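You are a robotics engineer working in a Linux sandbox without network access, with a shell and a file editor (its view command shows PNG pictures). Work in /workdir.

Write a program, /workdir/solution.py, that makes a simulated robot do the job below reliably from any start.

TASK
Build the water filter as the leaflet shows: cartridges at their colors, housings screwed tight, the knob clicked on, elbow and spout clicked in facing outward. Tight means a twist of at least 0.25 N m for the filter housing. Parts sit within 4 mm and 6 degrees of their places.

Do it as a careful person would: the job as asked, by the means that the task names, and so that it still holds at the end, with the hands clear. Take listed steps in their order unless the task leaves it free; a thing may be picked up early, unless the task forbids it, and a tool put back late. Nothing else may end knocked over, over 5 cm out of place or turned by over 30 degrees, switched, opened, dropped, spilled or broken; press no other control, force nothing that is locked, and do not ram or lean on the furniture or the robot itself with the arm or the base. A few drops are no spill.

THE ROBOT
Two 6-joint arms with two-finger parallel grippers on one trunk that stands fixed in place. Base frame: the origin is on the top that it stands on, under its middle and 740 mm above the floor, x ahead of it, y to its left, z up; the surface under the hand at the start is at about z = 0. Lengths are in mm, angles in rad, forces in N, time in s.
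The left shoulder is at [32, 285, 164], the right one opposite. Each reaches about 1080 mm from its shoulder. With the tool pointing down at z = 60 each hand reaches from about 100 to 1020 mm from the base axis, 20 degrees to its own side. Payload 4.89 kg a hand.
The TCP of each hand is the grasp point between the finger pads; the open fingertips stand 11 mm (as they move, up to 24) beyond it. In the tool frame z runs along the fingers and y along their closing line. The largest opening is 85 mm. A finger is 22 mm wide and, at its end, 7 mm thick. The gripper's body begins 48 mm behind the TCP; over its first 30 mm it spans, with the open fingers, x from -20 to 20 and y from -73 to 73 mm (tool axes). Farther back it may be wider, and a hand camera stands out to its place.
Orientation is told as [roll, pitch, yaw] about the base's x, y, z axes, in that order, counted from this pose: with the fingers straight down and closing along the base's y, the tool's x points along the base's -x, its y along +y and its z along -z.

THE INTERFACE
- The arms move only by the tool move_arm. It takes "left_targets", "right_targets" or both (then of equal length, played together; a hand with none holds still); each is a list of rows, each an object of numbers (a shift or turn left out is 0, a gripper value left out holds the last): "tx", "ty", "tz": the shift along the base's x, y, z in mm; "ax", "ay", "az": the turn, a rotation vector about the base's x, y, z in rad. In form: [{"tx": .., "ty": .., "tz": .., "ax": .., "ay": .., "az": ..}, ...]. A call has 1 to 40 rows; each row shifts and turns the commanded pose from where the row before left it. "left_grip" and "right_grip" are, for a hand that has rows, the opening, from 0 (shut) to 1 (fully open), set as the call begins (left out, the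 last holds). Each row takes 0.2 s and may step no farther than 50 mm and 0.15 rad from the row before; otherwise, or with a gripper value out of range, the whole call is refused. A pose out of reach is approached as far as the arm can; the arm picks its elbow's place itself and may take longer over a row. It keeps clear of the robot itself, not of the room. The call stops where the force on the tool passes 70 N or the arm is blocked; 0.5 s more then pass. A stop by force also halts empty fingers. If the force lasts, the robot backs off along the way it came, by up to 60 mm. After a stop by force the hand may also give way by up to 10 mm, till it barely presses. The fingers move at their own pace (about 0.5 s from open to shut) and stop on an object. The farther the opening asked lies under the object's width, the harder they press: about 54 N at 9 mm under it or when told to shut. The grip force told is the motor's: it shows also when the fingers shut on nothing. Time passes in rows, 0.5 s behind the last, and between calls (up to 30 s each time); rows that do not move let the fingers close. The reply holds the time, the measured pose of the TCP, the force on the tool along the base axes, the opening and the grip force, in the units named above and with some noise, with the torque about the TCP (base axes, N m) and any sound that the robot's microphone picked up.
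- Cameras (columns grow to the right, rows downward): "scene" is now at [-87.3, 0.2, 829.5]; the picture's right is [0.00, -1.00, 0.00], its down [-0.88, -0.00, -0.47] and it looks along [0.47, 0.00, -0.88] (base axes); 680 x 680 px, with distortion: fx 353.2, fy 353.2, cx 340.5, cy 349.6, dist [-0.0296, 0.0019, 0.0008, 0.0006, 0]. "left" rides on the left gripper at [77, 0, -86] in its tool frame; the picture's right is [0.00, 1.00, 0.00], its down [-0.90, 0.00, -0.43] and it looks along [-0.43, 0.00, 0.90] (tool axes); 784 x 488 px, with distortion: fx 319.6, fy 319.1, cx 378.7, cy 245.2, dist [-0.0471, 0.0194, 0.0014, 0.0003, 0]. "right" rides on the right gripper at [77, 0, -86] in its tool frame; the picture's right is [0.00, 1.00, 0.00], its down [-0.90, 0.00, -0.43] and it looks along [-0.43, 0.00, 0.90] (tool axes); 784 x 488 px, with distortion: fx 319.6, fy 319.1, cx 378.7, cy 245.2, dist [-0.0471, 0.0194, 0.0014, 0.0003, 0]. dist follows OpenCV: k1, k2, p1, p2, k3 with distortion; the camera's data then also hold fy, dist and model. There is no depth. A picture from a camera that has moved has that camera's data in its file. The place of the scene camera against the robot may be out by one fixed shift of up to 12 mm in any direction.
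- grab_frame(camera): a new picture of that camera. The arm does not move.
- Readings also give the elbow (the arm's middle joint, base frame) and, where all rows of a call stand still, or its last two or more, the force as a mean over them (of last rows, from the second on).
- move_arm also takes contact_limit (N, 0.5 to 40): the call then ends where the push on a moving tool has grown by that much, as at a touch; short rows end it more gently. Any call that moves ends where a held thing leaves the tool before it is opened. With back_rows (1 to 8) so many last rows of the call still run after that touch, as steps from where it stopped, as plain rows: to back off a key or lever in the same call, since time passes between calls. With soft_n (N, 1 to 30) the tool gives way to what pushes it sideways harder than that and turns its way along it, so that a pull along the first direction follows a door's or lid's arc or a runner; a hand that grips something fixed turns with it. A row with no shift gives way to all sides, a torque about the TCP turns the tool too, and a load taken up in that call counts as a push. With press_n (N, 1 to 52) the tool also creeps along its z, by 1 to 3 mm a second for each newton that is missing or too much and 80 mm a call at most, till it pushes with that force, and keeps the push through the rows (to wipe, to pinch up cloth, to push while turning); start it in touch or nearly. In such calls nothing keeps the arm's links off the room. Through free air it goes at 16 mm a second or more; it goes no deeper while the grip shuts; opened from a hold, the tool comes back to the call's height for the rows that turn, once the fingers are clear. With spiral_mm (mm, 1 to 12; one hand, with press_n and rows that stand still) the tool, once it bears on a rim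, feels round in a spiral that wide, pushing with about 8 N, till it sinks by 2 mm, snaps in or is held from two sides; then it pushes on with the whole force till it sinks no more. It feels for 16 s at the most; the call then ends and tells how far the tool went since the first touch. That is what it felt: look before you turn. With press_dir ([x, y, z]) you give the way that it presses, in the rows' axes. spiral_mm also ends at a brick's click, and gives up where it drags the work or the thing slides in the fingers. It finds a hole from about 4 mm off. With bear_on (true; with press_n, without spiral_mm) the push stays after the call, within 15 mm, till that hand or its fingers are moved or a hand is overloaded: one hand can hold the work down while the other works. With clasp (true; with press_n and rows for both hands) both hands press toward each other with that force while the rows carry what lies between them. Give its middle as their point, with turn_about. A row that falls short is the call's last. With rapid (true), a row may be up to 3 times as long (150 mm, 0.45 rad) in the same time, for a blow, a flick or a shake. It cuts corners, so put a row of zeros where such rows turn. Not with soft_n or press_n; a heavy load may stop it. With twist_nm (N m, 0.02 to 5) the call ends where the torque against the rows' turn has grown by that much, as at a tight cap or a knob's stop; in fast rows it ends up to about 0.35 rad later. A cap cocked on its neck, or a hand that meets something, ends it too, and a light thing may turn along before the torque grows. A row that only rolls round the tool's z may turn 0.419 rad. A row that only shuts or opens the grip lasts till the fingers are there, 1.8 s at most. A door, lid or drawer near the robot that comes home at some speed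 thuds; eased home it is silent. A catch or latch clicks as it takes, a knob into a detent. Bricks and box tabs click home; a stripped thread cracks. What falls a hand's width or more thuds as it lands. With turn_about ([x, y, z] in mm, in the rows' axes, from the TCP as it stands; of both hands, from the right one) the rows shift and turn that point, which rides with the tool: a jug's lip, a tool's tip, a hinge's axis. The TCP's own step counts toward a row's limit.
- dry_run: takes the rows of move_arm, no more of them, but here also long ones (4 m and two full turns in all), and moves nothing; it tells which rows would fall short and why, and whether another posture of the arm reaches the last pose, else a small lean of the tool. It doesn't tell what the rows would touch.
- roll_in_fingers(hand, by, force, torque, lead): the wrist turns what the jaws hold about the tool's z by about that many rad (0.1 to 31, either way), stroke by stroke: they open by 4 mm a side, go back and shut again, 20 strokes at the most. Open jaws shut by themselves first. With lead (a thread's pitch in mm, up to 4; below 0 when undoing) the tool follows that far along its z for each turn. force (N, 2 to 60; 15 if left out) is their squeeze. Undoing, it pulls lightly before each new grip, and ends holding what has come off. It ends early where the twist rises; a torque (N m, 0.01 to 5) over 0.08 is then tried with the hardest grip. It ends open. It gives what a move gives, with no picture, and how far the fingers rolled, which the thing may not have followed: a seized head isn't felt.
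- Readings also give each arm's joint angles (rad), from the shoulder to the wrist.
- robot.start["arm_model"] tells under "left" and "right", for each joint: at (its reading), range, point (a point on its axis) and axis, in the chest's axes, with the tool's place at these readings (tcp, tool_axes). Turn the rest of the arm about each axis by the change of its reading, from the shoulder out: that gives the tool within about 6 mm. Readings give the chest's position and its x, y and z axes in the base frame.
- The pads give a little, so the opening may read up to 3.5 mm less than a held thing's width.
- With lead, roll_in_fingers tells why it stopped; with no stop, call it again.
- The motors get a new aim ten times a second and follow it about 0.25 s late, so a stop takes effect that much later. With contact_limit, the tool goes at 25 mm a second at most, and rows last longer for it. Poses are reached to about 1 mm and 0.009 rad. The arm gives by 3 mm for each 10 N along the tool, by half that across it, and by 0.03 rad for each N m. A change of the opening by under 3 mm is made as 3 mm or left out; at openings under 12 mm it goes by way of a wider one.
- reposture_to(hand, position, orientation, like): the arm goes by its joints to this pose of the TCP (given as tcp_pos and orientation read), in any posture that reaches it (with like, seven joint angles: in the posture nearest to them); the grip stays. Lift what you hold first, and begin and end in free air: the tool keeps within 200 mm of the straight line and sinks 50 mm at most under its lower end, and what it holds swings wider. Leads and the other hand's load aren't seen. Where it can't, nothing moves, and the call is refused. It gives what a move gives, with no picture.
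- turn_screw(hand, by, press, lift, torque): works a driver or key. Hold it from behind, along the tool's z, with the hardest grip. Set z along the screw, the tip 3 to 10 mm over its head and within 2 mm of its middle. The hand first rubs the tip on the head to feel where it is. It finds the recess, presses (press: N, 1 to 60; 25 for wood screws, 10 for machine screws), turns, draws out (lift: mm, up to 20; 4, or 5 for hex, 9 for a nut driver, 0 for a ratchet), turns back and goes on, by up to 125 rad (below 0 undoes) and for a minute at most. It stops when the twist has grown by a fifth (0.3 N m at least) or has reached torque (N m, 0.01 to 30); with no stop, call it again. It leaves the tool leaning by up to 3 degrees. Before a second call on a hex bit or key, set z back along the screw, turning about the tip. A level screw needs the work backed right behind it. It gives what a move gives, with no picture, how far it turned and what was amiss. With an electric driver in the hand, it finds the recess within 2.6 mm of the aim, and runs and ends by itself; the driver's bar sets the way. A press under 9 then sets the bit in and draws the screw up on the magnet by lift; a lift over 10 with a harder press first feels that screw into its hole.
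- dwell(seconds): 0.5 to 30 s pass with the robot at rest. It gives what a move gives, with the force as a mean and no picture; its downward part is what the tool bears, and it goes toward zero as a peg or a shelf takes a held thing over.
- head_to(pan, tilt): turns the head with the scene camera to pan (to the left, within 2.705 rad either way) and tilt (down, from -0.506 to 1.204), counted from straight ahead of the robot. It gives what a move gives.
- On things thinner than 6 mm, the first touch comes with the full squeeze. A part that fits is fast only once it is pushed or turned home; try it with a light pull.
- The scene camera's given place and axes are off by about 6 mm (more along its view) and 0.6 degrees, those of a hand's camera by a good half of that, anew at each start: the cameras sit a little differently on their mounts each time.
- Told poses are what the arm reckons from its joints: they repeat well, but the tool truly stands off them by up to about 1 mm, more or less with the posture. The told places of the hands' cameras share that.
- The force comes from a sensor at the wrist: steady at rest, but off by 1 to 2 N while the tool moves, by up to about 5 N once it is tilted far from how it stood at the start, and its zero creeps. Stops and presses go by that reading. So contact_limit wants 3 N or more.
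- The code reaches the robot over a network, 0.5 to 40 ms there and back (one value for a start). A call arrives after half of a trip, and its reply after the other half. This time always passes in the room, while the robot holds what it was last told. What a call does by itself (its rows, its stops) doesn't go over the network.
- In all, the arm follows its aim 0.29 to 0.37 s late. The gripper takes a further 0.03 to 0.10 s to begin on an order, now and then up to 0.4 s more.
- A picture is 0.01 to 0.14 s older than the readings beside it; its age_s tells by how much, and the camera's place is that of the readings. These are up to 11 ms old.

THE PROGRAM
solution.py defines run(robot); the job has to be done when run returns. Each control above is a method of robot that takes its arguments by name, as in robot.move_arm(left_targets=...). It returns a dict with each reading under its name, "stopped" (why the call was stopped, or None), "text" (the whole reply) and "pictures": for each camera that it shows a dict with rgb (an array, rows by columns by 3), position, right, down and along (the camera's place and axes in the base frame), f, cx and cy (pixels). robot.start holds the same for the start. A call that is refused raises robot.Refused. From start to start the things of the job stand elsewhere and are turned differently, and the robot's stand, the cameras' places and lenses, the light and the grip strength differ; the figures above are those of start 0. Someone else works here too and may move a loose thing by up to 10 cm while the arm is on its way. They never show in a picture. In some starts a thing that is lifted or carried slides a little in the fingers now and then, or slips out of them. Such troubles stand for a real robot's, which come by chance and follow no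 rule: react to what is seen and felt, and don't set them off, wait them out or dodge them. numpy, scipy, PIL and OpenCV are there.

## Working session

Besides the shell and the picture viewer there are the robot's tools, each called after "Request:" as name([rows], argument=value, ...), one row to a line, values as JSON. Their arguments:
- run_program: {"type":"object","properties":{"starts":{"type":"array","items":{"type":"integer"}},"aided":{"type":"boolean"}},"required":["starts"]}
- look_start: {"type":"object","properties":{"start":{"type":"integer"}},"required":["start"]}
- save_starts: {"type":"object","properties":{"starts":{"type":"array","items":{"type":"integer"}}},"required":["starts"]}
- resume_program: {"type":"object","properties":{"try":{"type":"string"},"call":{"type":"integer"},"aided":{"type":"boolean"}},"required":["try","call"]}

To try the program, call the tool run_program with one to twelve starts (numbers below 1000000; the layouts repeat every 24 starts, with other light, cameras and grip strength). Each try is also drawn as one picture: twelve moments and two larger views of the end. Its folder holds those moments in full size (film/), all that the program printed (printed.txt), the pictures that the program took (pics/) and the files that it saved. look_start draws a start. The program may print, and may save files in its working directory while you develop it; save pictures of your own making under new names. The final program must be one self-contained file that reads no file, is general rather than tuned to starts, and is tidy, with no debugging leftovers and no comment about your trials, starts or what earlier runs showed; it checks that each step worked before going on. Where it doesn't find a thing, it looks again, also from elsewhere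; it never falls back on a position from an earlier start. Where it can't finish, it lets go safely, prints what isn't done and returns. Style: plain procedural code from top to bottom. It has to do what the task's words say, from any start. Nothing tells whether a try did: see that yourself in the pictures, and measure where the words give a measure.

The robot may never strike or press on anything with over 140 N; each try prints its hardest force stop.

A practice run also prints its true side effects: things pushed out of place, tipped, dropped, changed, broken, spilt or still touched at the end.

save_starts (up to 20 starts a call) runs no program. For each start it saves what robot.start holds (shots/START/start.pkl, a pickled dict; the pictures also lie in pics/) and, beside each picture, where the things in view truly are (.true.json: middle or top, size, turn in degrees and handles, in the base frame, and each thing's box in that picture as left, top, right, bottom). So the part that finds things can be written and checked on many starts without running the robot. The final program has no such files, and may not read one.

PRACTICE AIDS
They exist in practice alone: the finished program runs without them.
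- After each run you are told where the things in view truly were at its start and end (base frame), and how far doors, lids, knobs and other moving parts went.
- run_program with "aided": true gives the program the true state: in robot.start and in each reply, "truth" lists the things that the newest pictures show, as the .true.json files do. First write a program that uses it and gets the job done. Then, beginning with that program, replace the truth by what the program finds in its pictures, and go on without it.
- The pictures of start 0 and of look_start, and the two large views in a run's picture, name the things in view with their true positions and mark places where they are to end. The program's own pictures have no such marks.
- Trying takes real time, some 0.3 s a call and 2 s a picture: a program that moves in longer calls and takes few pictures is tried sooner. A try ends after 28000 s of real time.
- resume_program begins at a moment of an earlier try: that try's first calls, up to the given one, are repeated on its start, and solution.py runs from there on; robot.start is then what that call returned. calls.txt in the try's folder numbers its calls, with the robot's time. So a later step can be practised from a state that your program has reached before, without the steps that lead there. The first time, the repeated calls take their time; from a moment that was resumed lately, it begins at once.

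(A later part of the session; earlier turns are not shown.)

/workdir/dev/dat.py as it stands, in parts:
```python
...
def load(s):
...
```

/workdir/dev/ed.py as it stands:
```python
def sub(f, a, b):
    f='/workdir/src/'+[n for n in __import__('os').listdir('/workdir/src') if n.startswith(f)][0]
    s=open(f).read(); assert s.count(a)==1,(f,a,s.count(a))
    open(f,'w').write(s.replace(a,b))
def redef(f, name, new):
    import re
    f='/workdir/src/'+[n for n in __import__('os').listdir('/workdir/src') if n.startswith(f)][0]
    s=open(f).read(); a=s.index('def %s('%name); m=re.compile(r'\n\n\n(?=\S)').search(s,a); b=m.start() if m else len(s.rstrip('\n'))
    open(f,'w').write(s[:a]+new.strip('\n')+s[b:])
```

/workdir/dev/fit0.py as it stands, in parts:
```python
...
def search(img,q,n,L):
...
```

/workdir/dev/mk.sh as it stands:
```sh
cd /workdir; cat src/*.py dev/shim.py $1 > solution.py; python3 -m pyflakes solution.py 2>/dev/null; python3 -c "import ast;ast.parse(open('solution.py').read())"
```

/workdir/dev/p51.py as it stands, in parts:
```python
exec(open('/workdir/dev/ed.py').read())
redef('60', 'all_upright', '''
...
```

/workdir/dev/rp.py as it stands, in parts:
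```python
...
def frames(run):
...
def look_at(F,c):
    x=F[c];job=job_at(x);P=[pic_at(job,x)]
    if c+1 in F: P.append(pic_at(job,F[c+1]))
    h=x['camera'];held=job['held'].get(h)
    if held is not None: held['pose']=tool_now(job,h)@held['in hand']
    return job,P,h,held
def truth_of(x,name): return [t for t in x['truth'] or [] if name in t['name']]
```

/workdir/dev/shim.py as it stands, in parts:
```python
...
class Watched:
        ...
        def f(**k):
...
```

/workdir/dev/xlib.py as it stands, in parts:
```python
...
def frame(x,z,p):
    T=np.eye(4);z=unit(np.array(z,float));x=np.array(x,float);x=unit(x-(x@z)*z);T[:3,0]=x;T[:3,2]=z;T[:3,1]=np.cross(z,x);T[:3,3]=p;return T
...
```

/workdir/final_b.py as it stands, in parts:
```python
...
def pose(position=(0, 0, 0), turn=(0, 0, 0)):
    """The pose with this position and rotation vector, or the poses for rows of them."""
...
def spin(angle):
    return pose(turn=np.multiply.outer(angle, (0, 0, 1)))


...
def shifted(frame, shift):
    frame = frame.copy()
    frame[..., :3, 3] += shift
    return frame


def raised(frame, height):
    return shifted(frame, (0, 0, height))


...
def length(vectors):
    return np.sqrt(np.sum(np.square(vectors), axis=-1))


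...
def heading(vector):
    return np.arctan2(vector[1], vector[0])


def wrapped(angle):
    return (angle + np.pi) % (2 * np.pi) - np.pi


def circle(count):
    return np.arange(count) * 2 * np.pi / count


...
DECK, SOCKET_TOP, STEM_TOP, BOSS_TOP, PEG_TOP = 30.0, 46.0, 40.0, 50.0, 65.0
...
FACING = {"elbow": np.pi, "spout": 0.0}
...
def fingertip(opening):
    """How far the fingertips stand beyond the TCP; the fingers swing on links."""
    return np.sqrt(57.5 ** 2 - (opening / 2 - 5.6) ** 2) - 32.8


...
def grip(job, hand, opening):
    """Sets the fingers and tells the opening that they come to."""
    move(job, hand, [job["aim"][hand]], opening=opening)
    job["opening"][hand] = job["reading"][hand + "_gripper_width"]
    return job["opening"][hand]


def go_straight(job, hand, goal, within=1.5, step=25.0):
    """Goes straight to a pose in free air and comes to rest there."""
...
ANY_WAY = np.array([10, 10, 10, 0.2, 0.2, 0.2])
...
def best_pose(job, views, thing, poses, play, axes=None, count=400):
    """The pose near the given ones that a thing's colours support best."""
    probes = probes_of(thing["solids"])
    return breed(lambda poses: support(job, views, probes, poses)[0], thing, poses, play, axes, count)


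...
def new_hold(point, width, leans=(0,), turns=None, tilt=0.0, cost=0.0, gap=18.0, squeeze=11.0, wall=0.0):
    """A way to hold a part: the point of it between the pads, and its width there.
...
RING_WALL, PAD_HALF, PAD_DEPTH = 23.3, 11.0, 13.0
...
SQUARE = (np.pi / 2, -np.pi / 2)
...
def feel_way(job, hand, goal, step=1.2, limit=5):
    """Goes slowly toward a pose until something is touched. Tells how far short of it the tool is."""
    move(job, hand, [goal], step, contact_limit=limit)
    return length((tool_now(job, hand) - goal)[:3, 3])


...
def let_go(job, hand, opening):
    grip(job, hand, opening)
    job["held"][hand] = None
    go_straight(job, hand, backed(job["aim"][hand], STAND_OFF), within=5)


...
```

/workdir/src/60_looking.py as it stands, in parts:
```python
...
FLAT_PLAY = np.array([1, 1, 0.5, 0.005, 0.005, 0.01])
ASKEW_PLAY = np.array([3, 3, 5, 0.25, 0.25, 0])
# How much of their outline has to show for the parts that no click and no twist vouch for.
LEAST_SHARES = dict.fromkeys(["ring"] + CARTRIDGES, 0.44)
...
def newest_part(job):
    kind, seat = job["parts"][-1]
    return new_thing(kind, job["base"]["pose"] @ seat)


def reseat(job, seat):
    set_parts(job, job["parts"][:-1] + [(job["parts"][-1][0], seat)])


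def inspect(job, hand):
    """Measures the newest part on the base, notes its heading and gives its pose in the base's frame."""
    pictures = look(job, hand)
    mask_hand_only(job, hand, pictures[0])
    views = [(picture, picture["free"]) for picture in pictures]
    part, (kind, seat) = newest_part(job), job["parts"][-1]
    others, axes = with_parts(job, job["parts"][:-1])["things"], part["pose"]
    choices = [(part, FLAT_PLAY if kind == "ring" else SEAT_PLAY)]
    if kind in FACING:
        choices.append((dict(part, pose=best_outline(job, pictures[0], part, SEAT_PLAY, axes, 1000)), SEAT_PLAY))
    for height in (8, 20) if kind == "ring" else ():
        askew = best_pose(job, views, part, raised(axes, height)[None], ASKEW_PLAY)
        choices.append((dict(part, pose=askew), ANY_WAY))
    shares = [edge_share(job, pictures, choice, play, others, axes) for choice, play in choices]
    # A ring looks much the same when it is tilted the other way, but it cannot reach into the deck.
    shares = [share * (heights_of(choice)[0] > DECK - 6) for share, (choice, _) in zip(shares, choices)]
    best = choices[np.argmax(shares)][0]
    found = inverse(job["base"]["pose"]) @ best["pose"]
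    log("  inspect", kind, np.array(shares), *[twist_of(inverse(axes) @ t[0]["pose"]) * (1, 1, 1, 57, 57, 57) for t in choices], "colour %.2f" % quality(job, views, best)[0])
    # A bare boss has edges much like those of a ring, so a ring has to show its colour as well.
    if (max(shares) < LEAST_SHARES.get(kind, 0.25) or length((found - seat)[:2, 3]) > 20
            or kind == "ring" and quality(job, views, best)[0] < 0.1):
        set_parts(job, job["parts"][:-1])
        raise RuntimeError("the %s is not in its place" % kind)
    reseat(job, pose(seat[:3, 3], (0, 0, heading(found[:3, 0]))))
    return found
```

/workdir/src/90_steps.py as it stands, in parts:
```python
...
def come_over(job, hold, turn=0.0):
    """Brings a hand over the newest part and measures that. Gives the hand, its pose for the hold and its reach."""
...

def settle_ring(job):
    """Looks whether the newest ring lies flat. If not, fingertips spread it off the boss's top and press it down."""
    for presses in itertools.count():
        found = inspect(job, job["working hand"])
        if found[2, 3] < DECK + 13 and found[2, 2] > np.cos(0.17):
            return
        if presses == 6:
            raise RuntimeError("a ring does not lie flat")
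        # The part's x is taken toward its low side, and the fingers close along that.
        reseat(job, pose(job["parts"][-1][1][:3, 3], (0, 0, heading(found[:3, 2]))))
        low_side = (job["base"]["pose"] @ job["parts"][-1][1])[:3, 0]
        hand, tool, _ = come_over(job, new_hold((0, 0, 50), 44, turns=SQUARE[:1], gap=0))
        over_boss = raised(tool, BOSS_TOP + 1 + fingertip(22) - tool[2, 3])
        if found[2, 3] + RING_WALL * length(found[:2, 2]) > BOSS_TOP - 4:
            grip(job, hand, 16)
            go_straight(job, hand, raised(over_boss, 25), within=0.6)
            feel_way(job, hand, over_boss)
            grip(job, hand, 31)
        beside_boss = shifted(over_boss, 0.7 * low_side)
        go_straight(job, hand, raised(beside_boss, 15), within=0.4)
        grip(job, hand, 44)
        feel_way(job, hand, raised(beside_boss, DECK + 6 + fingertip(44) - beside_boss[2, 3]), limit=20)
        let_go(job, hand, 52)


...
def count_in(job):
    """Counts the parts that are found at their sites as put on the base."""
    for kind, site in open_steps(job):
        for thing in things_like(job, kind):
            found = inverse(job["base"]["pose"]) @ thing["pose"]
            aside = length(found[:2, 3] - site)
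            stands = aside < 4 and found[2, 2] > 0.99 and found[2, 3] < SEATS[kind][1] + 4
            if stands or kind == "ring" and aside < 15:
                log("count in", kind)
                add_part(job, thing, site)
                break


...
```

```bash
cd /workdir; for s in 414 415 416 417 418 419 420 421; do echo "--- $s"; grep -E "DROP|TROUBLE|count in|put aside|drag|nudge|inspect ring|== step|survey \[" runs/061_start$s/log.txt | python3 -c "
import sys,re,numpy as np
out=[]
for l in sys.stdin:
    c=l.split()[0]
    if 'inspect ring' in l:
        a=[np.array(x.split(),float) for x in re.findall(r'\[(.*?)\]',l)];f=a[1+np.argmax(a[0])]
        out.append('%s i(%.2f c%s off%.0f z%.0f t%.0f)'%(c,a[0].max(),l.split()[-1],np.hypot(*f[:2]),f[2],np.hypot(*f[3:5])))
    elif 'survey' in l: out.append(c+' S'+''.join(re.findall(r\"'ring', array\((\[.*?\])\), np.float64\((.*?)\)\",l) and [' %s/%s'%(x[0].replace(' ',''),x[1]) for x in re.findall(r\"'ring', array\((\[.*?\])\), np.float64\((.*?)\)\",l) if float(x[0].split(',')[-1][:-1])>16 or abs(float(x[1]))<0.98]))
    elif 'TROUBLE' in l: out.append(c+' T:'+l.split(\"'\")[1][:28])
    else: out.append(' '.join(l.split()[:5]).replace('== ','\n   ')[:34])
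print(' | '.join(out))
"; done
```

```text
--- 414
33 S | 51 
   step 0 elbow | 86 
   step 1 ring | 100 DROP ring 14 92 | 101 T:dropped on purpose | 125 S [147.,-182.,45.]/0.86 | 125 count in ring | 125 
   step 1 ring | 127 i(0.86 c0.88 off9 z13 t21) | 130 i(0.91 c0.88 off9 z13 t1) | 145 i(0.86 c0.88 off8 z13 t6) | 148 i(0.85 c0.87 off8 z13 t17) | 157 i(0.75 c0.90 off0 z11 t25) | 160 i(0.73 c0.90 off0 z12 t25) | 170 i(0.87 c0.53 off1 z-1 t5) | 170 
   step 2 ring | 183 DROP ring 22 97 | 186 i(0.56 c0.54 off17 z3 t8) | 186 
   step 3 ring | 186 drag left [ 281.59 | 213 DROP ring 24 93 | 214 T:dropped on purpose | 237 S [259.,-217.,49.]/0.72 | 237 put aside ring | 277 S | 277 
   step 3 ring | 307 i(0.76 c0.77 off2 z15 t31) | 310 i(0.77 c0.91 off2 z15 t32) | 326 i(0.70 c0.91 off1 z17 t25) | 329 i(0.75 c0.91 off1 z17 t25) | 345 i(0.75 c0.92 off3 z15 t36) | 348 i(0.74 c0.91 off3 z15 t37) | 362 i(0.69 c0.90 off2 z13 t33) | 365 i(0.72 c0.90 off2 z13 t33) | 381 i(0.73 c0.91 off2 z13 t33) | 384 i(0.74 c0.91 off2 z13 t33) | 398 i(0.73 c0.91 off2 z13 t32) | 401 i(0.74 c0.91 off2 z13 t33) | 416 i(0.74 c0.91 off2 z13 t33) | 416 T:a ring does not lie flat | 433 S | 433 
   step 3 ring | 435 i(0.67 c0.92 off3 z15 t23) | 438 i(0.75 c0.92 off2 z12 t32) | 453 i(0.73 c0.91 off6 z12 t31) | 456 i(0.74 c0.91 off6 z13 t32) | 469 i(0.71 c0.90 off4 z12 t30) | 472 i(0.70 c0.90 off5 z11 t30) | 485 i(0.71 c0.91 off9 z13 t30) | 488 i(0.71 c0.89 off9 z12 t30) | 504 i(0.72 c0.89 off11 z11 t30) | 507 i(0.73 c0.89 off11 z15 t30) | 523 i(0.71 c0.90 off11 z11 t29) | 526 i(0.35 c0.10 off3 z-0 t0) | 526 T:the ring is not in its place | 551 S [373.,-224.,43.]/0.91 | 551 put aside ring | 560 T:the ring does not come up | 586 S [372.,-227.,44.]/0.92 | 586 put aside ring | 626 S | 626 
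   step 3 ring | 653 i(0.72 c0.90 off0 z23 t2) | 656 i(0.74 c0.89 off0 z24 t4) | 670 i(0.63 c0.92 off10 z15 t7) | 673 i(0.63 c0.92 off10 z14 t32) | 687 i(0.63 c0.92 off5 z12 t30) | 690 i(0.64 c0.91 off5 z11 t30) | 706 i(0.69 c0.91 off1 z11 t28) | 709 i(0.73 c0.91 off1 z12 t28) | 724 i(0.68 c0.88 off0 z8 t16) | 727 i(0.74 c0.90 off0 z9 t17) | 736 i(0.73 c0.90 off1 z8 t15) | 739 i(0.81 c0.89 off1 z8 t15) | 748 i(0.76 c0.89 off1 z7 t13) | 748 T:a ring does not lie flat | 764 S | 764 
   step 3 ring | 766 i(0.73 c0.87 off1 z8 t27) | 769 i(0.75 c0.91 off2 z13 t10) | 785 i(0.73 c0.57 off1 z2 t3)
--- 415
33 S | 33 
   step 0 elbow | 82 
   step 1 ring | 94 DROP ring 22 92 | 97 i(0.67 c0.78 off16 z15 t49) | 100 i(0.36 c0.24 off11 z23 t67) | 100 T:the ring is not in its place | 122 S [223.,-65.,50.]/0.73 | 122 count in ring | 122 
   step 1 ring | 124 i(0.25 c-0.31 off1 z-0 t0) | 124 T:the ring is not in its place | 147 S [224.,-65.,50.]/0.74 | 147 count in ring | 147 
   step 1 ring | 149 i(0.31 c0.20 off12 z21 t72) | 149 T:the ring is not in its place | 172 S [224.,-64.,50.]/0.75 | 172 count in ring | 172 
   step 1 ring | 174 i(0.24 c0.09 off1 z-0 t0) | 174 T:the ring is not in its place | 199 S [223.,-65.,50.]/0.71 | 199 count in ring | 199 
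   step 1 ring | 201 i(0.35 c0.26 off12 z22 t75) | 201 T:the ring is not in its place | 225 S [223.,-65.,50.]/0.71 | 225 count in ring | 225 
   step 1 ring | 227 i(0.34 c0.13 off8 z20 t65) | 227 T:the ring is not in its place | 250 S [223.,-69.,41.]/0.99 | 250 count in ring | 250 
   step 1 ring | 252 i(0.26 c-0.30 off1 z-0 t0) | 252 T:the ring is not in its place | 287 S [223.,-69.,41.]/0.99 | 287 count in ring | 287 
   step 1 ring | 289 i(0.30 c0.19 off10 z25 t68) | 289 T:the ring is not in its place
--- 416
33 S | 33 
   step 0 elbow | 77 
   step 1 ring | 92 DROP ring 16 89 | 93 T:dropped on purpose | 117 S [356.,20.,46.]/0.88 | 117 count in ring | 117 
   step 1 ring | 119 i(0.81 c0.89 off9 z13 t30) | 122 i(0.79 c0.89 off9 z14 t31) | 136 i(0.83 c0.89 off10 z14 t30) | 139 i(0.82 c0.89 off10 z14 t30) | 152 i(0.81 c0.89 off10 z14 t31) | 155 i(0.76 c0.89 off10 z13 t30) | 169 i(0.77 c0.89 off7 z14 t31) | 172 i(0.75 c0.89 off7 z14 t31) | 184 i(0.73 c0.87 off1 z12 t25) | 187 i(0.75 c0.89 off0 z11 t25) | 200 i(0.72 c0.80 off0 z10 t18) | 203 i(0.82 c0.83 off1 z12 t18) | 219 i(0.83 c0.49 off0 z0 t4) | 219 
   step 2 ring | 219 drag left [ 191. | 246 DROP ring 13 99 | 247 T:dropped on purpose | 270 S [290.,-12.,43.]/0.88 | 270 count in ring | 270 
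   step 2 ring | 272 i(0.78 c0.84 off11 z12 t30) | 275 i(0.77 c0.82 off11 z18 t29) | 289 i(0.76 c0.84 off11 z14 t30) | 292 i(0.24 c-0.23 off1 z0 t0) | 292 T:the ring is not in its place | 315 S [289.,-11.,45.]/0.89 | 315 count in ring | 315 
   step 2 ring | 317 i(0.81 c0.81 off11 z12 t30) | 320 i(0.25 c-0.23 off1 z0 t0) | 320 T:the ring is not in its place | 345 S [288.,-13.,46.]/0.87 | 345 count in ring | 345 
   step 2 ring | 347 i(0.79 c0.85 off10 z13 t30) | 350 i(0.77 c0.85 off11 z12 t30) | 363 i(0.74 c0.81 off10 z12 t30) | 366 i(0.74 c0.84 off10 z12 t30) | 379 i(0.76 c0.82 off9 z13 t30) | 382 i(0.82 c0.84 off9 z13 t30) | 396 i(0.80 c0.82 off9 z14 t30) | 399 i(0.77 c0.84 off9 z12 t30) | 413 i(0.76 c0.84 off10 z12 t30) | 416 i(0.79 c0.85 off10 z12 t30) | 430 i(0.71 c0.81 off8 z13 t30) | 433 i(0.78 c0.86 off8 z13 t30) | 447 i(0.70 c0.78 off1 z11 t26) | 447 T:a ring does not lie flat | 464 S | 464 
   step 2 ring | 467 i(0.74 c0.74 off1 z11 t26) | 470 i(0.76 c0.85 off1 z11 t26) | 484 i(0.73 c0.70 off0 z8 t15) | 487 i(0.82 c0.88 off1 z8 t15) | 493 i(0.89 c0.41 off1 z2 t3) | 493 
   step 3 ring | 493 drag left [ 225.08 | 522 DROP ring 5 82 | 525 i(0.76 c0.88 off2 z15 t20) | 528 i(0.74 c0.90 off2 z15 t25) | 544 i(0.66 c0.90 off3 z17 t19) | 547 i(0.73 c0.91 off1 z11 t26) | 561 i(0.80 c0.76 off0 z11 t19) | 564 i(0.79 c0.87 off1 z12 t18) | 577 i(0.90 c0.52 off2 z4 t4)
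--- 417
33 S | 33 
   step 0 elbow | 73 
   step 1 ring | 84 DROP ring 26 81 | 87 i(0.81 c0.91 off22 z17 t44) | 87 T:the ring is not in its place | 117 S [202.,35.,51.]/0.74 | 117 put aside ring | 155 S | 155 
   step 1 ring | 176 i(0.89 c0.40 off2 z4 t4) | 176 
   step 2 ring | 187 T:the left arm was stopped on  | 212 S | 212 
   step 2 ring | 240 i(0.88 c0.48 off1 z2 t2) | 240 
   step 3 ring | 252 DROP ring 6 78 | 253 T:dropped on purpose | 278 S [377.,-29.,44.]/0.91 | 278 count in ring | 278 
   step 3 ring | 280 i(0.60 c0.91 off2 z14 t27) | 283 i(0.76 c0.92 off1 z12 t25) | 297 i(0.78 c0.88 off1 z8 t15) | 300 i(0.76 c0.89 off0 z8 t15) | 309 i(0.83 c0.35 off1 z1 t3)
--- 418
33 S | 33 
   step 0 elbow | 44 T:the right arm was stopped on | 87 S [188.,-348.,23.]/1.0 | 103 
   step 0 elbow | 148 
   step 1 ring | 164 DROP ring 19 98 | 167 i(0.73 c0.87 off10 z12 t30) | 171 i(0.75 c0.87 off10 z12 t30) | 185 i(0.77 c0.85 off7 z13 t30) | 188 i(0.78 c0.86 off7 z12 t30) | 202 i(0.71 c0.85 off1 z10 t24) | 205 i(0.71 c0.86 off1 z9 t24) | 218 i(0.92 c0.47 off2 z3 t5) | 218 
   step 2 ring | 229 DROP ring 23 102 | 230 T:dropped on purpose | 266 S [247.,55.,50.]/0.68 | 266 put aside ring | 280 T:the ring does not come up | 317 S [260.,72.,41.]/0.98 | 317 count in ring | 317 
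   step 2 ring | 320 i(0.78 c0.89 off5 z13 t30) | 323 i(0.80 c0.89 off5 z14 t30) | 336 i(0.72 c0.87 off0 z11 t25) | 339 i(0.75 c0.88 off0 z11 t25) | 352 i(0.82 c0.46 off2 z2 t6) | 352 
   step 3 ring | 364 DROP ring 19 92 | 367 i(0.79 c0.88 off20 z17 t10) | 367 T:the ring is not in its place | 397 S [213.,-27.,52.]/0.73 | 397 put aside ring | 447 S | 447 
   step 3 ring | 474 i(0.84 c0.51 off1 z-0 t0)
--- 419
33 S | 48 
   step 0 elbow | 102 
   step 1 ring | 113 DROP ring 9 96 | 114 T:dropped on purpose | 151 S [256.,203.,46.]/0.86 | 151 count in ring | 151 
   step 1 ring | 153 i(0.80 c0.83 off10 z13 t29) | 156 i(0.73 c0.89 off10 z11 t31) | 170 i(0.70 c0.87 off9 z11 t30) | 173 i(0.69 c0.89 off9 z12 t30) | 187 i(0.68 c0.87 off11 z11 t29) | 190 i(0.72 c0.88 off11 z12 t30) | 204 i(0.68 c0.87 off11 z12 t29) | 207 i(0.72 c0.88 off10 z13 t30) | 223 i(0.68 c0.86 off11 z14 t30) | 226 i(0.71 c0.88 off11 z12 t30) | 242 i(0.71 c0.87 off2 z11 t29) | 245 i(0.75 c0.89 off2 z10 t29) | 258 i(0.75 c0.88 off0 z9 t17) | 258 T:a ring does not lie flat | 274 S | 274 
   step 1 ring | 277 i(0.75 c0.83 off1 z13 t17) | 280 i(0.77 c0.89 off0 z9 t18) | 292 i(0.91 c0.33 off1 z-2 t3) | 292 
   step 2 ring | 304 DROP ring 12 93 | 307 i(0.79 c0.89 off8 z16 t31) | 310 i(0.79 c0.88 off9 z13 t31) | 321 i(0.80 c0.86 off10 z13 t30) | 324 i(0.80 c0.87 off10 z13 t30) | 337 i(0.33 c-0.22 off2 z-0 t0) | 337 T:the ring is not in its place | 360 S [304.,101.,44.]/0.86 | 360 count in ring | 360 
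   step 2 ring | 362 i(0.74 c0.89 off10 z12 t30) | 365 i(0.69 c0.88 off11 z13 t51) | 368 i(0.79 c0.89 off10 z12 t30) | 381 i(0.73 c0.89 off2 z12 t29) | 384 i(0.72 c0.89 off2 z13 t29) | 400 i(0.66 c0.92 off2 z17 t22) | 403 i(0.71 c0.90 off0 z11 t20) | 419 i(0.85 c0.59 off0 z3 t4) | 419 
   step 3 ring | 432 DROP ring 6 79 | 433 T:dropped on purpose | 465 S [334.,26.,42.]/0.88 | 465 count in ring | 465 
   step 3 ring | 467 i(0.72 c0.73 off1 z10 t25) | 470 i(0.73 c0.88 off0 z11 t25) | 481 i(0.65 c0.92 off1 z13 t18) | 484 i(0.85 c0.89 off1 z8 t14) | 500 i(0.86 c0.50 off2 z5 t4)
--- 420
33 S | 50 
   step 0 elbow | 92 
   step 1 ring | 103 DROP ring 10 95 | 104 T:dropped on purpose | 127 S [198.,89.,45.]/0.87 | 127 count in ring | 127 
   step 1 ring | 129 i(0.82 c0.88 off6 z13 t31) | 132 i(0.71 c0.89 off6 z13 t30) | 148 i(0.71 c0.87 off9 z13 t31) | 151 i(0.73 c0.86 off9 z12 t31) | 165 i(0.69 c0.88 off1 z11 t25) | 168 i(0.71 c0.89 off1 z11 t25) | 183 i(0.92 c0.43 off1 z-1 t3) | 183 
   step 2 ring | 195 DROP ring 13 79 | 196 T:dropped on purpose | 220 S [281.,139.,44.]/0.89 | 220 count in ring | 220 
   step 2 ring | 222 i(0.68 c0.83 off6 z20 t31) | 225 i(0.75 c0.83 off9 z13 t31) | 241 i(0.69 c0.79 off1 z10 t24) | 244 i(0.69 c0.80 off1 z13 t25) | 257 i(0.90 c0.49 off1 z2 t3) | 257 
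   step 3 ring | 268 T:the left arm was stopped on  | 292 S [401.,166.,15.]/0.87 | 292 put aside ring | 333 S | 333 
   step 3 ring | 366 i(0.87 c0.53 off1 z3 t6)
--- 421
33 S | 33 
   step 0 elbow | 77 
   step 1 ring | 88 DROP ring 11 93 | 89 T:dropped on purpose | 113 S [316.,-197.,45.]/0.86 | 113 count in ring | 113 
   step 1 ring | 115 i(0.87 c0.86 off10 z13 t28) | 118 i(0.83 c0.90 off10 z13 t9) | 134 i(0.26 c-0.48 off1 z-1 t0) | 134 T:the ring is not in its place | 157 S [325.,-210.,45.]/0.92 | 157 count in ring | 157 
   step 1 ring | 159 i(0.79 c0.78 off2 z13 t29) | 162 i(0.67 c0.84 off2 z15 t29) | 178 i(0.79 c0.78 off1 z13 t18) | 181 i(0.75 c0.86 off0 z10 t18) | 195 i(0.84 c0.49 off1 z3 t2) | 195 
   step 2 ring | 207 DROP ring 15 87 | 210 i(0.83 c0.90 off10 z14 t26) | 213 i(0.72 c0.87 off7 z22 t30) | 226 i(0.74 c0.90 off10 z13 t30) | 229 i(0.73 c0.90 off10 z12 t30) | 242 i(0.59 c0.83 off4 z12 t28) | 245 i(0.78 c0.87 off4 z13 t30) | 259 i(0.72 c0.86 off3 z12 t29) | 262 i(0.73 c0.87 off3 z12 t28) | 278 i(0.74 c0.84 off2 z12 t27) | 281 i(0.74 c0.87 off2 z11 t27) | 296 i(0.87 c0.50 off2 z5 t3) | 296 
   step 3 ring | 309 DROP ring 19 105 | 312 i(0.76 c0.85 off20 z17 t34) | 312 T:the ring is not in its place | 334 S [166.,-83.,52.]/0.67 | 334 put aside ring | 347 T:the ring does not come up | 372 S [179.,-93.,46.]/0.88 | 372 count in ring | 372 
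   step 3 ring | 374 i(0.73 c0.90 off4 z15 t28) | 377 i(0.69 c0.92 off3 z14 t29) | 391 i(0.71 c0.89 off0 z11 t22) | 394 i(0.75 c0.84 off0 z12 t22) | 408 i(0.84 c0.44 off3 z6 t4)
```

```bash
cd /workdir && cat > dev/r12.py <<'E'
# ring inspections against the truth
exec(open('/workdir/dev/rp.py').read())
import re
log=lambda *a:None
rows=[]
for R in sorted(sum([glob.glob('/workdir/runs/%s*'%p) for p in sys.argv[1:]],[])):
    F=frames(os.path.basename(R))
    for l in open(R+'/log.txt'):
        if 'inspect ring' not in l: continue
        c=int(l.split()[0]);c=c if F[c]['camera']!='scene' else c-1
        job,P,h,held=look_at(F,c);job['base']['pose']=F[min([k for k in F if k>c+1],default=c)]['job']['base']['pose']
        look=lambda job,hand,wide=False:P
        at=newest_part(job)['pose'][:3,3];T=truth_of(F[c],'ring')
        if not T: continue
        t=min(T,key=lambda t:length(t['centre'][:2]-at[:2]));d=np.array(t['centre'])-at
        B=truth_of(F[c],'filter base')
        if B: d[:2]=t['centre'][:2]-(pose((*B[0]['centre'][:2],0),(0,0,np.radians(B[0]['yaw'])))@job['parts'][-1][1])[:2,3]
        if length(d[:2])>60: continue
        seat=job['parts'][-1][1];tt=min(t['tilt'],180-t['tilt'])
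        try:
            f=inspect(job,h);o=(f-seat)[:3,3];low=job['base']['pose'][:3,:3]@f[:3,2]
            r=(length(o[:2]),o[2],np.degrees(np.arccos(min(f[2,2],1))),np.degrees(wrapped(heading(low)-heading(d))))
        except RuntimeError: r=(np.nan,)*4
        rows.append((int(R[-3:]),c,length(d[:2]),d[2]-2.5,tt,*r))
A=np.array(rows);np.save('/workdir/view/r12.npy',A);np.set_printoptions(precision=0,suppress=True,linewidth=200)
flat=(A[:,4]<5)&(A[:,3]<3)&(A[:,2]<5);said=(A[:,5]<5)&(A[:,6]<13)&(A[:,7]<9.7)
print('flat',flat.sum(),'max off/z/tilt',np.nanmax(A[flat,5:8],0));print('wrong verdicts\n',A[flat!=said])
print('askew',(~flat).sum(),'not found\n',A[~flat&np.isnan(A[:,5])])
print('tilt off by >8 or low side off by >35\n',A[~flat&((abs(A[:,7]-A[:,4])>8)|(A[:,2]>5)&(abs(A[:,8])>35))])
E
python3 - <<'E'
exec(open('/workdir/dev/ed.py').read())
sub('60','''    for height in (8, 20) if kind == "ring" else ():
        askew = best_pose(job, views, part, raised(axes, height)[None], ASKEW_PLAY)
        choices.append((dict(part, pose=askew), ANY_WAY))
''','''    for out, height, tilt in HANGING if kind == "ring" else ():
        poses = axes @ spin(circle(36)) @ pose((out, 0, height), (0, tilt, 0))
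        choices.append((dict(part, pose=best_pose(job, views, part, poses, ASKEW_PLAY / 4, count=100)), ASKEW_PLAY))
''')
sub('60','''ASKEW_PLAY = np.array([3, 3, 5, 0.25, 0.25, 0])
''','''ASKEW_PLAY = np.array([3, 3, 5, 0.25, 0.25, 0.01])
# How a ring may hang on its boss: how far its middle is out toward its low side, how high over the deck, and its tilt.
HANGING = [(0, 9, 0.3), (2, 12, 0.48), (9, 13, 0.52), (13, 17, 0.75), (0, 20, 0)]
''')
E
(timeout 570 python3 dev/r12.py 061 > view/r12a.txt 2>&1 &  timeout 570 python3 dev/r12.py 059 055 058 > view/r12b.txt 2>&1; wait); cat view/r12a.txt view/r12b.txt
```

```text
flat 20 max off/z/tilt [ 2. -1.  7.]
wrong verdicts
 []
askew 176 not found
 [[414. 186.  26.  16.  43.  nan  nan  nan  nan]
 [417.  87.  24.  18.  44.  nan  nan  nan  nan]
 [421. 134.   7. 106.  27.  nan  nan  nan  nan]]
tilt off by >8 or low side off by >35
 [[ 414.  127.   10.   12.   31.    8.   13.   21.  -93.]
 [ 414.  766.    1.    9.   14.    1.    7.   25.  -20.]
 [ 419.  481.    1.    8.   14.    0.   11.   30. -150.]
 [ 421.  374.    4.   13.   30.    4.   14.   14.   57.]]
flat 68 max off/z/tilt [ 2.  0. 10.]
wrong verdicts
 [[409. 123.   1.   1.   0.   1.  -1.  10.  43.]]
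askew 42 not found
 []
tilt off by >8 or low side off by >35
 [[408. 136.   0.  11.  22.   1.  10.  34. -44.]]
```

```bash
cd /workdir && python3 - <<'E'
exec(open('/workdir/dev/ed.py').read())
sub('60','''    """Measures the newest part on the base, notes its heading and gives its pose in the base's frame."""''','''    """Measures the newest part on the base, notes where it faces and gives its pose in the base's frame."""''')
sub('60','''    reseat(job, pose(seat[:3, 3], (0, 0, heading(found[:3, 0]))))
    return found''','''    if kind in FACING:
        reseat(job, pose(seat[:3, 3], (0, 0, heading(found[:3, 0]))))
    return found''')
sub('60','[:2, 3]) > 20','[:2, 3]) > 14')
sub('90','aside < 15','aside < 12')
redef('90','settle_ring','''def centre_ring(job, low_side, out):
    """Slides a ring that hangs far out to its low side over the boss, with fingertips inside it, astride the peg."""
    hand, tool, _ = come_over(job, new_hold((out + 5, 0, 50), 16, turns=(0,), gap=0))
    inside = raised(tool, BOSS_TOP + 1 + fingertip(16) - tool[2, 3])
    go_straight(job, hand, raised(inside, 25), within=0.6)
    feel_way(job, hand, inside)
    feel_way(job, hand, shifted(job["aim"][hand], -(out + 8) * low_side))
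    let_go(job, hand, 16)


def press_ring(job, low_side, caught):
    """Presses a ring down its boss with both fingertips. If it is caught on the top, they spread it off that first."""
    hand, tool, _ = come_over(job, new_hold((0, 0, 50), 44, turns=SQUARE[:1], gap=0))
    over_boss = raised(tool, BOSS_TOP + 1 + fingertip(22) - tool[2, 3])
    if caught:
        grip(job, hand, 16)
        go_straight(job, hand, raised(over_boss, 25), within=0.6)
        feel_way(job, hand, over_boss)
        grip(job, hand, 31)
    beside_boss = shifted(over_boss, 0.7 * low_side)
    go_straight(job, hand, raised(beside_boss, 15), within=0.4)
    grip(job, hand, 44)
    feel_way(job, hand, raised(beside_boss, DECK + 6 + fingertip(44) - beside_boss[2, 3]), limit=20)
    let_go(job, hand, 52)


def settle_ring(job):
    """Works the newest ring down until it is seen to lie flat round its boss."""
    for tries in itertools.count():
        found, seat = inspect(job, job["working hand"]), job["parts"][-1][1]
        out = (found - seat)[:2, 3]
        if found[2, 3] < DECK + 4 and length(out) < 5:
            return
        if tries == 8:
            raise RuntimeError("a ring does not lie flat")
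        # The part's x is taken toward its low side.
        reseat(job, pose(seat[:3, 3], (0, 0, heading(out if length(out) > 5 else found[:3, 2]))))
        low_side = newest_part(job)["pose"][:3, 0]
        if length(out) > 5:
            log("  centre ring")
            centre_ring(job, low_side, length(out))
        else:
            press_ring(job, low_side, found[2, 3] + RING_WALL * length(found[:2, 2]) > BOSS_TOP - 4)
''')
E
python3 -c "
import numpy as np
A=np.load('/workdir/view/r12.npy');f=(A[:,4]<5)&(A[:,3]<3);print(np.sort(A[~f,6])[:8],np.sort(A[f,6])[-5:])"
cat > dev/r13.py <<'E'
import sys,re,glob,numpy as np
for d in sorted(glob.glob('/workdir/runs/%s*'%sys.argv[1])):
    out=['--- '+d[-3:]];skip=False
    for l in open(d+'/log.txt'):
        c=l.split()[0]
        if 'inspect ring' in l:
            a=[np.array(x.split(),float) for x in re.findall(r'\[(.*?)\]',l)];f=a[1+np.argmax(a[0])]
            s='(o%.0f z%.0f t%.0f)'%(np.hypot(*f[:2]),f[2],np.hypot(*f[3:5]))
            if int(c)-last>5 or a[0].max()<.5: out.append(c+s)
            last=int(c)
        elif 'TROUBLE' in l: out.append(c+' T:'+l.split("'")[1][:28])
        elif 'centre ring' in l: out.append('C')
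        elif re.search('DROP|count in|put aside|drag|nudge',l): out.append(' '.join(l.split()[1:5 if 'DROP' in l else 3]))
        elif '== step' in l: out.append('\n  s'+l.split()[3]);last=0
    print(' '.join(out))
E
sh dev/mk.sh dev/x11.py
```

```text
[6.96559832 7.25921125 7.75398973 7.84034368 7.87702851 7.91310113
 7.98196814 8.04592562] [-0.82682885 -0.79006887 -0.78164964 -0.72528424 -0.70092944]
```

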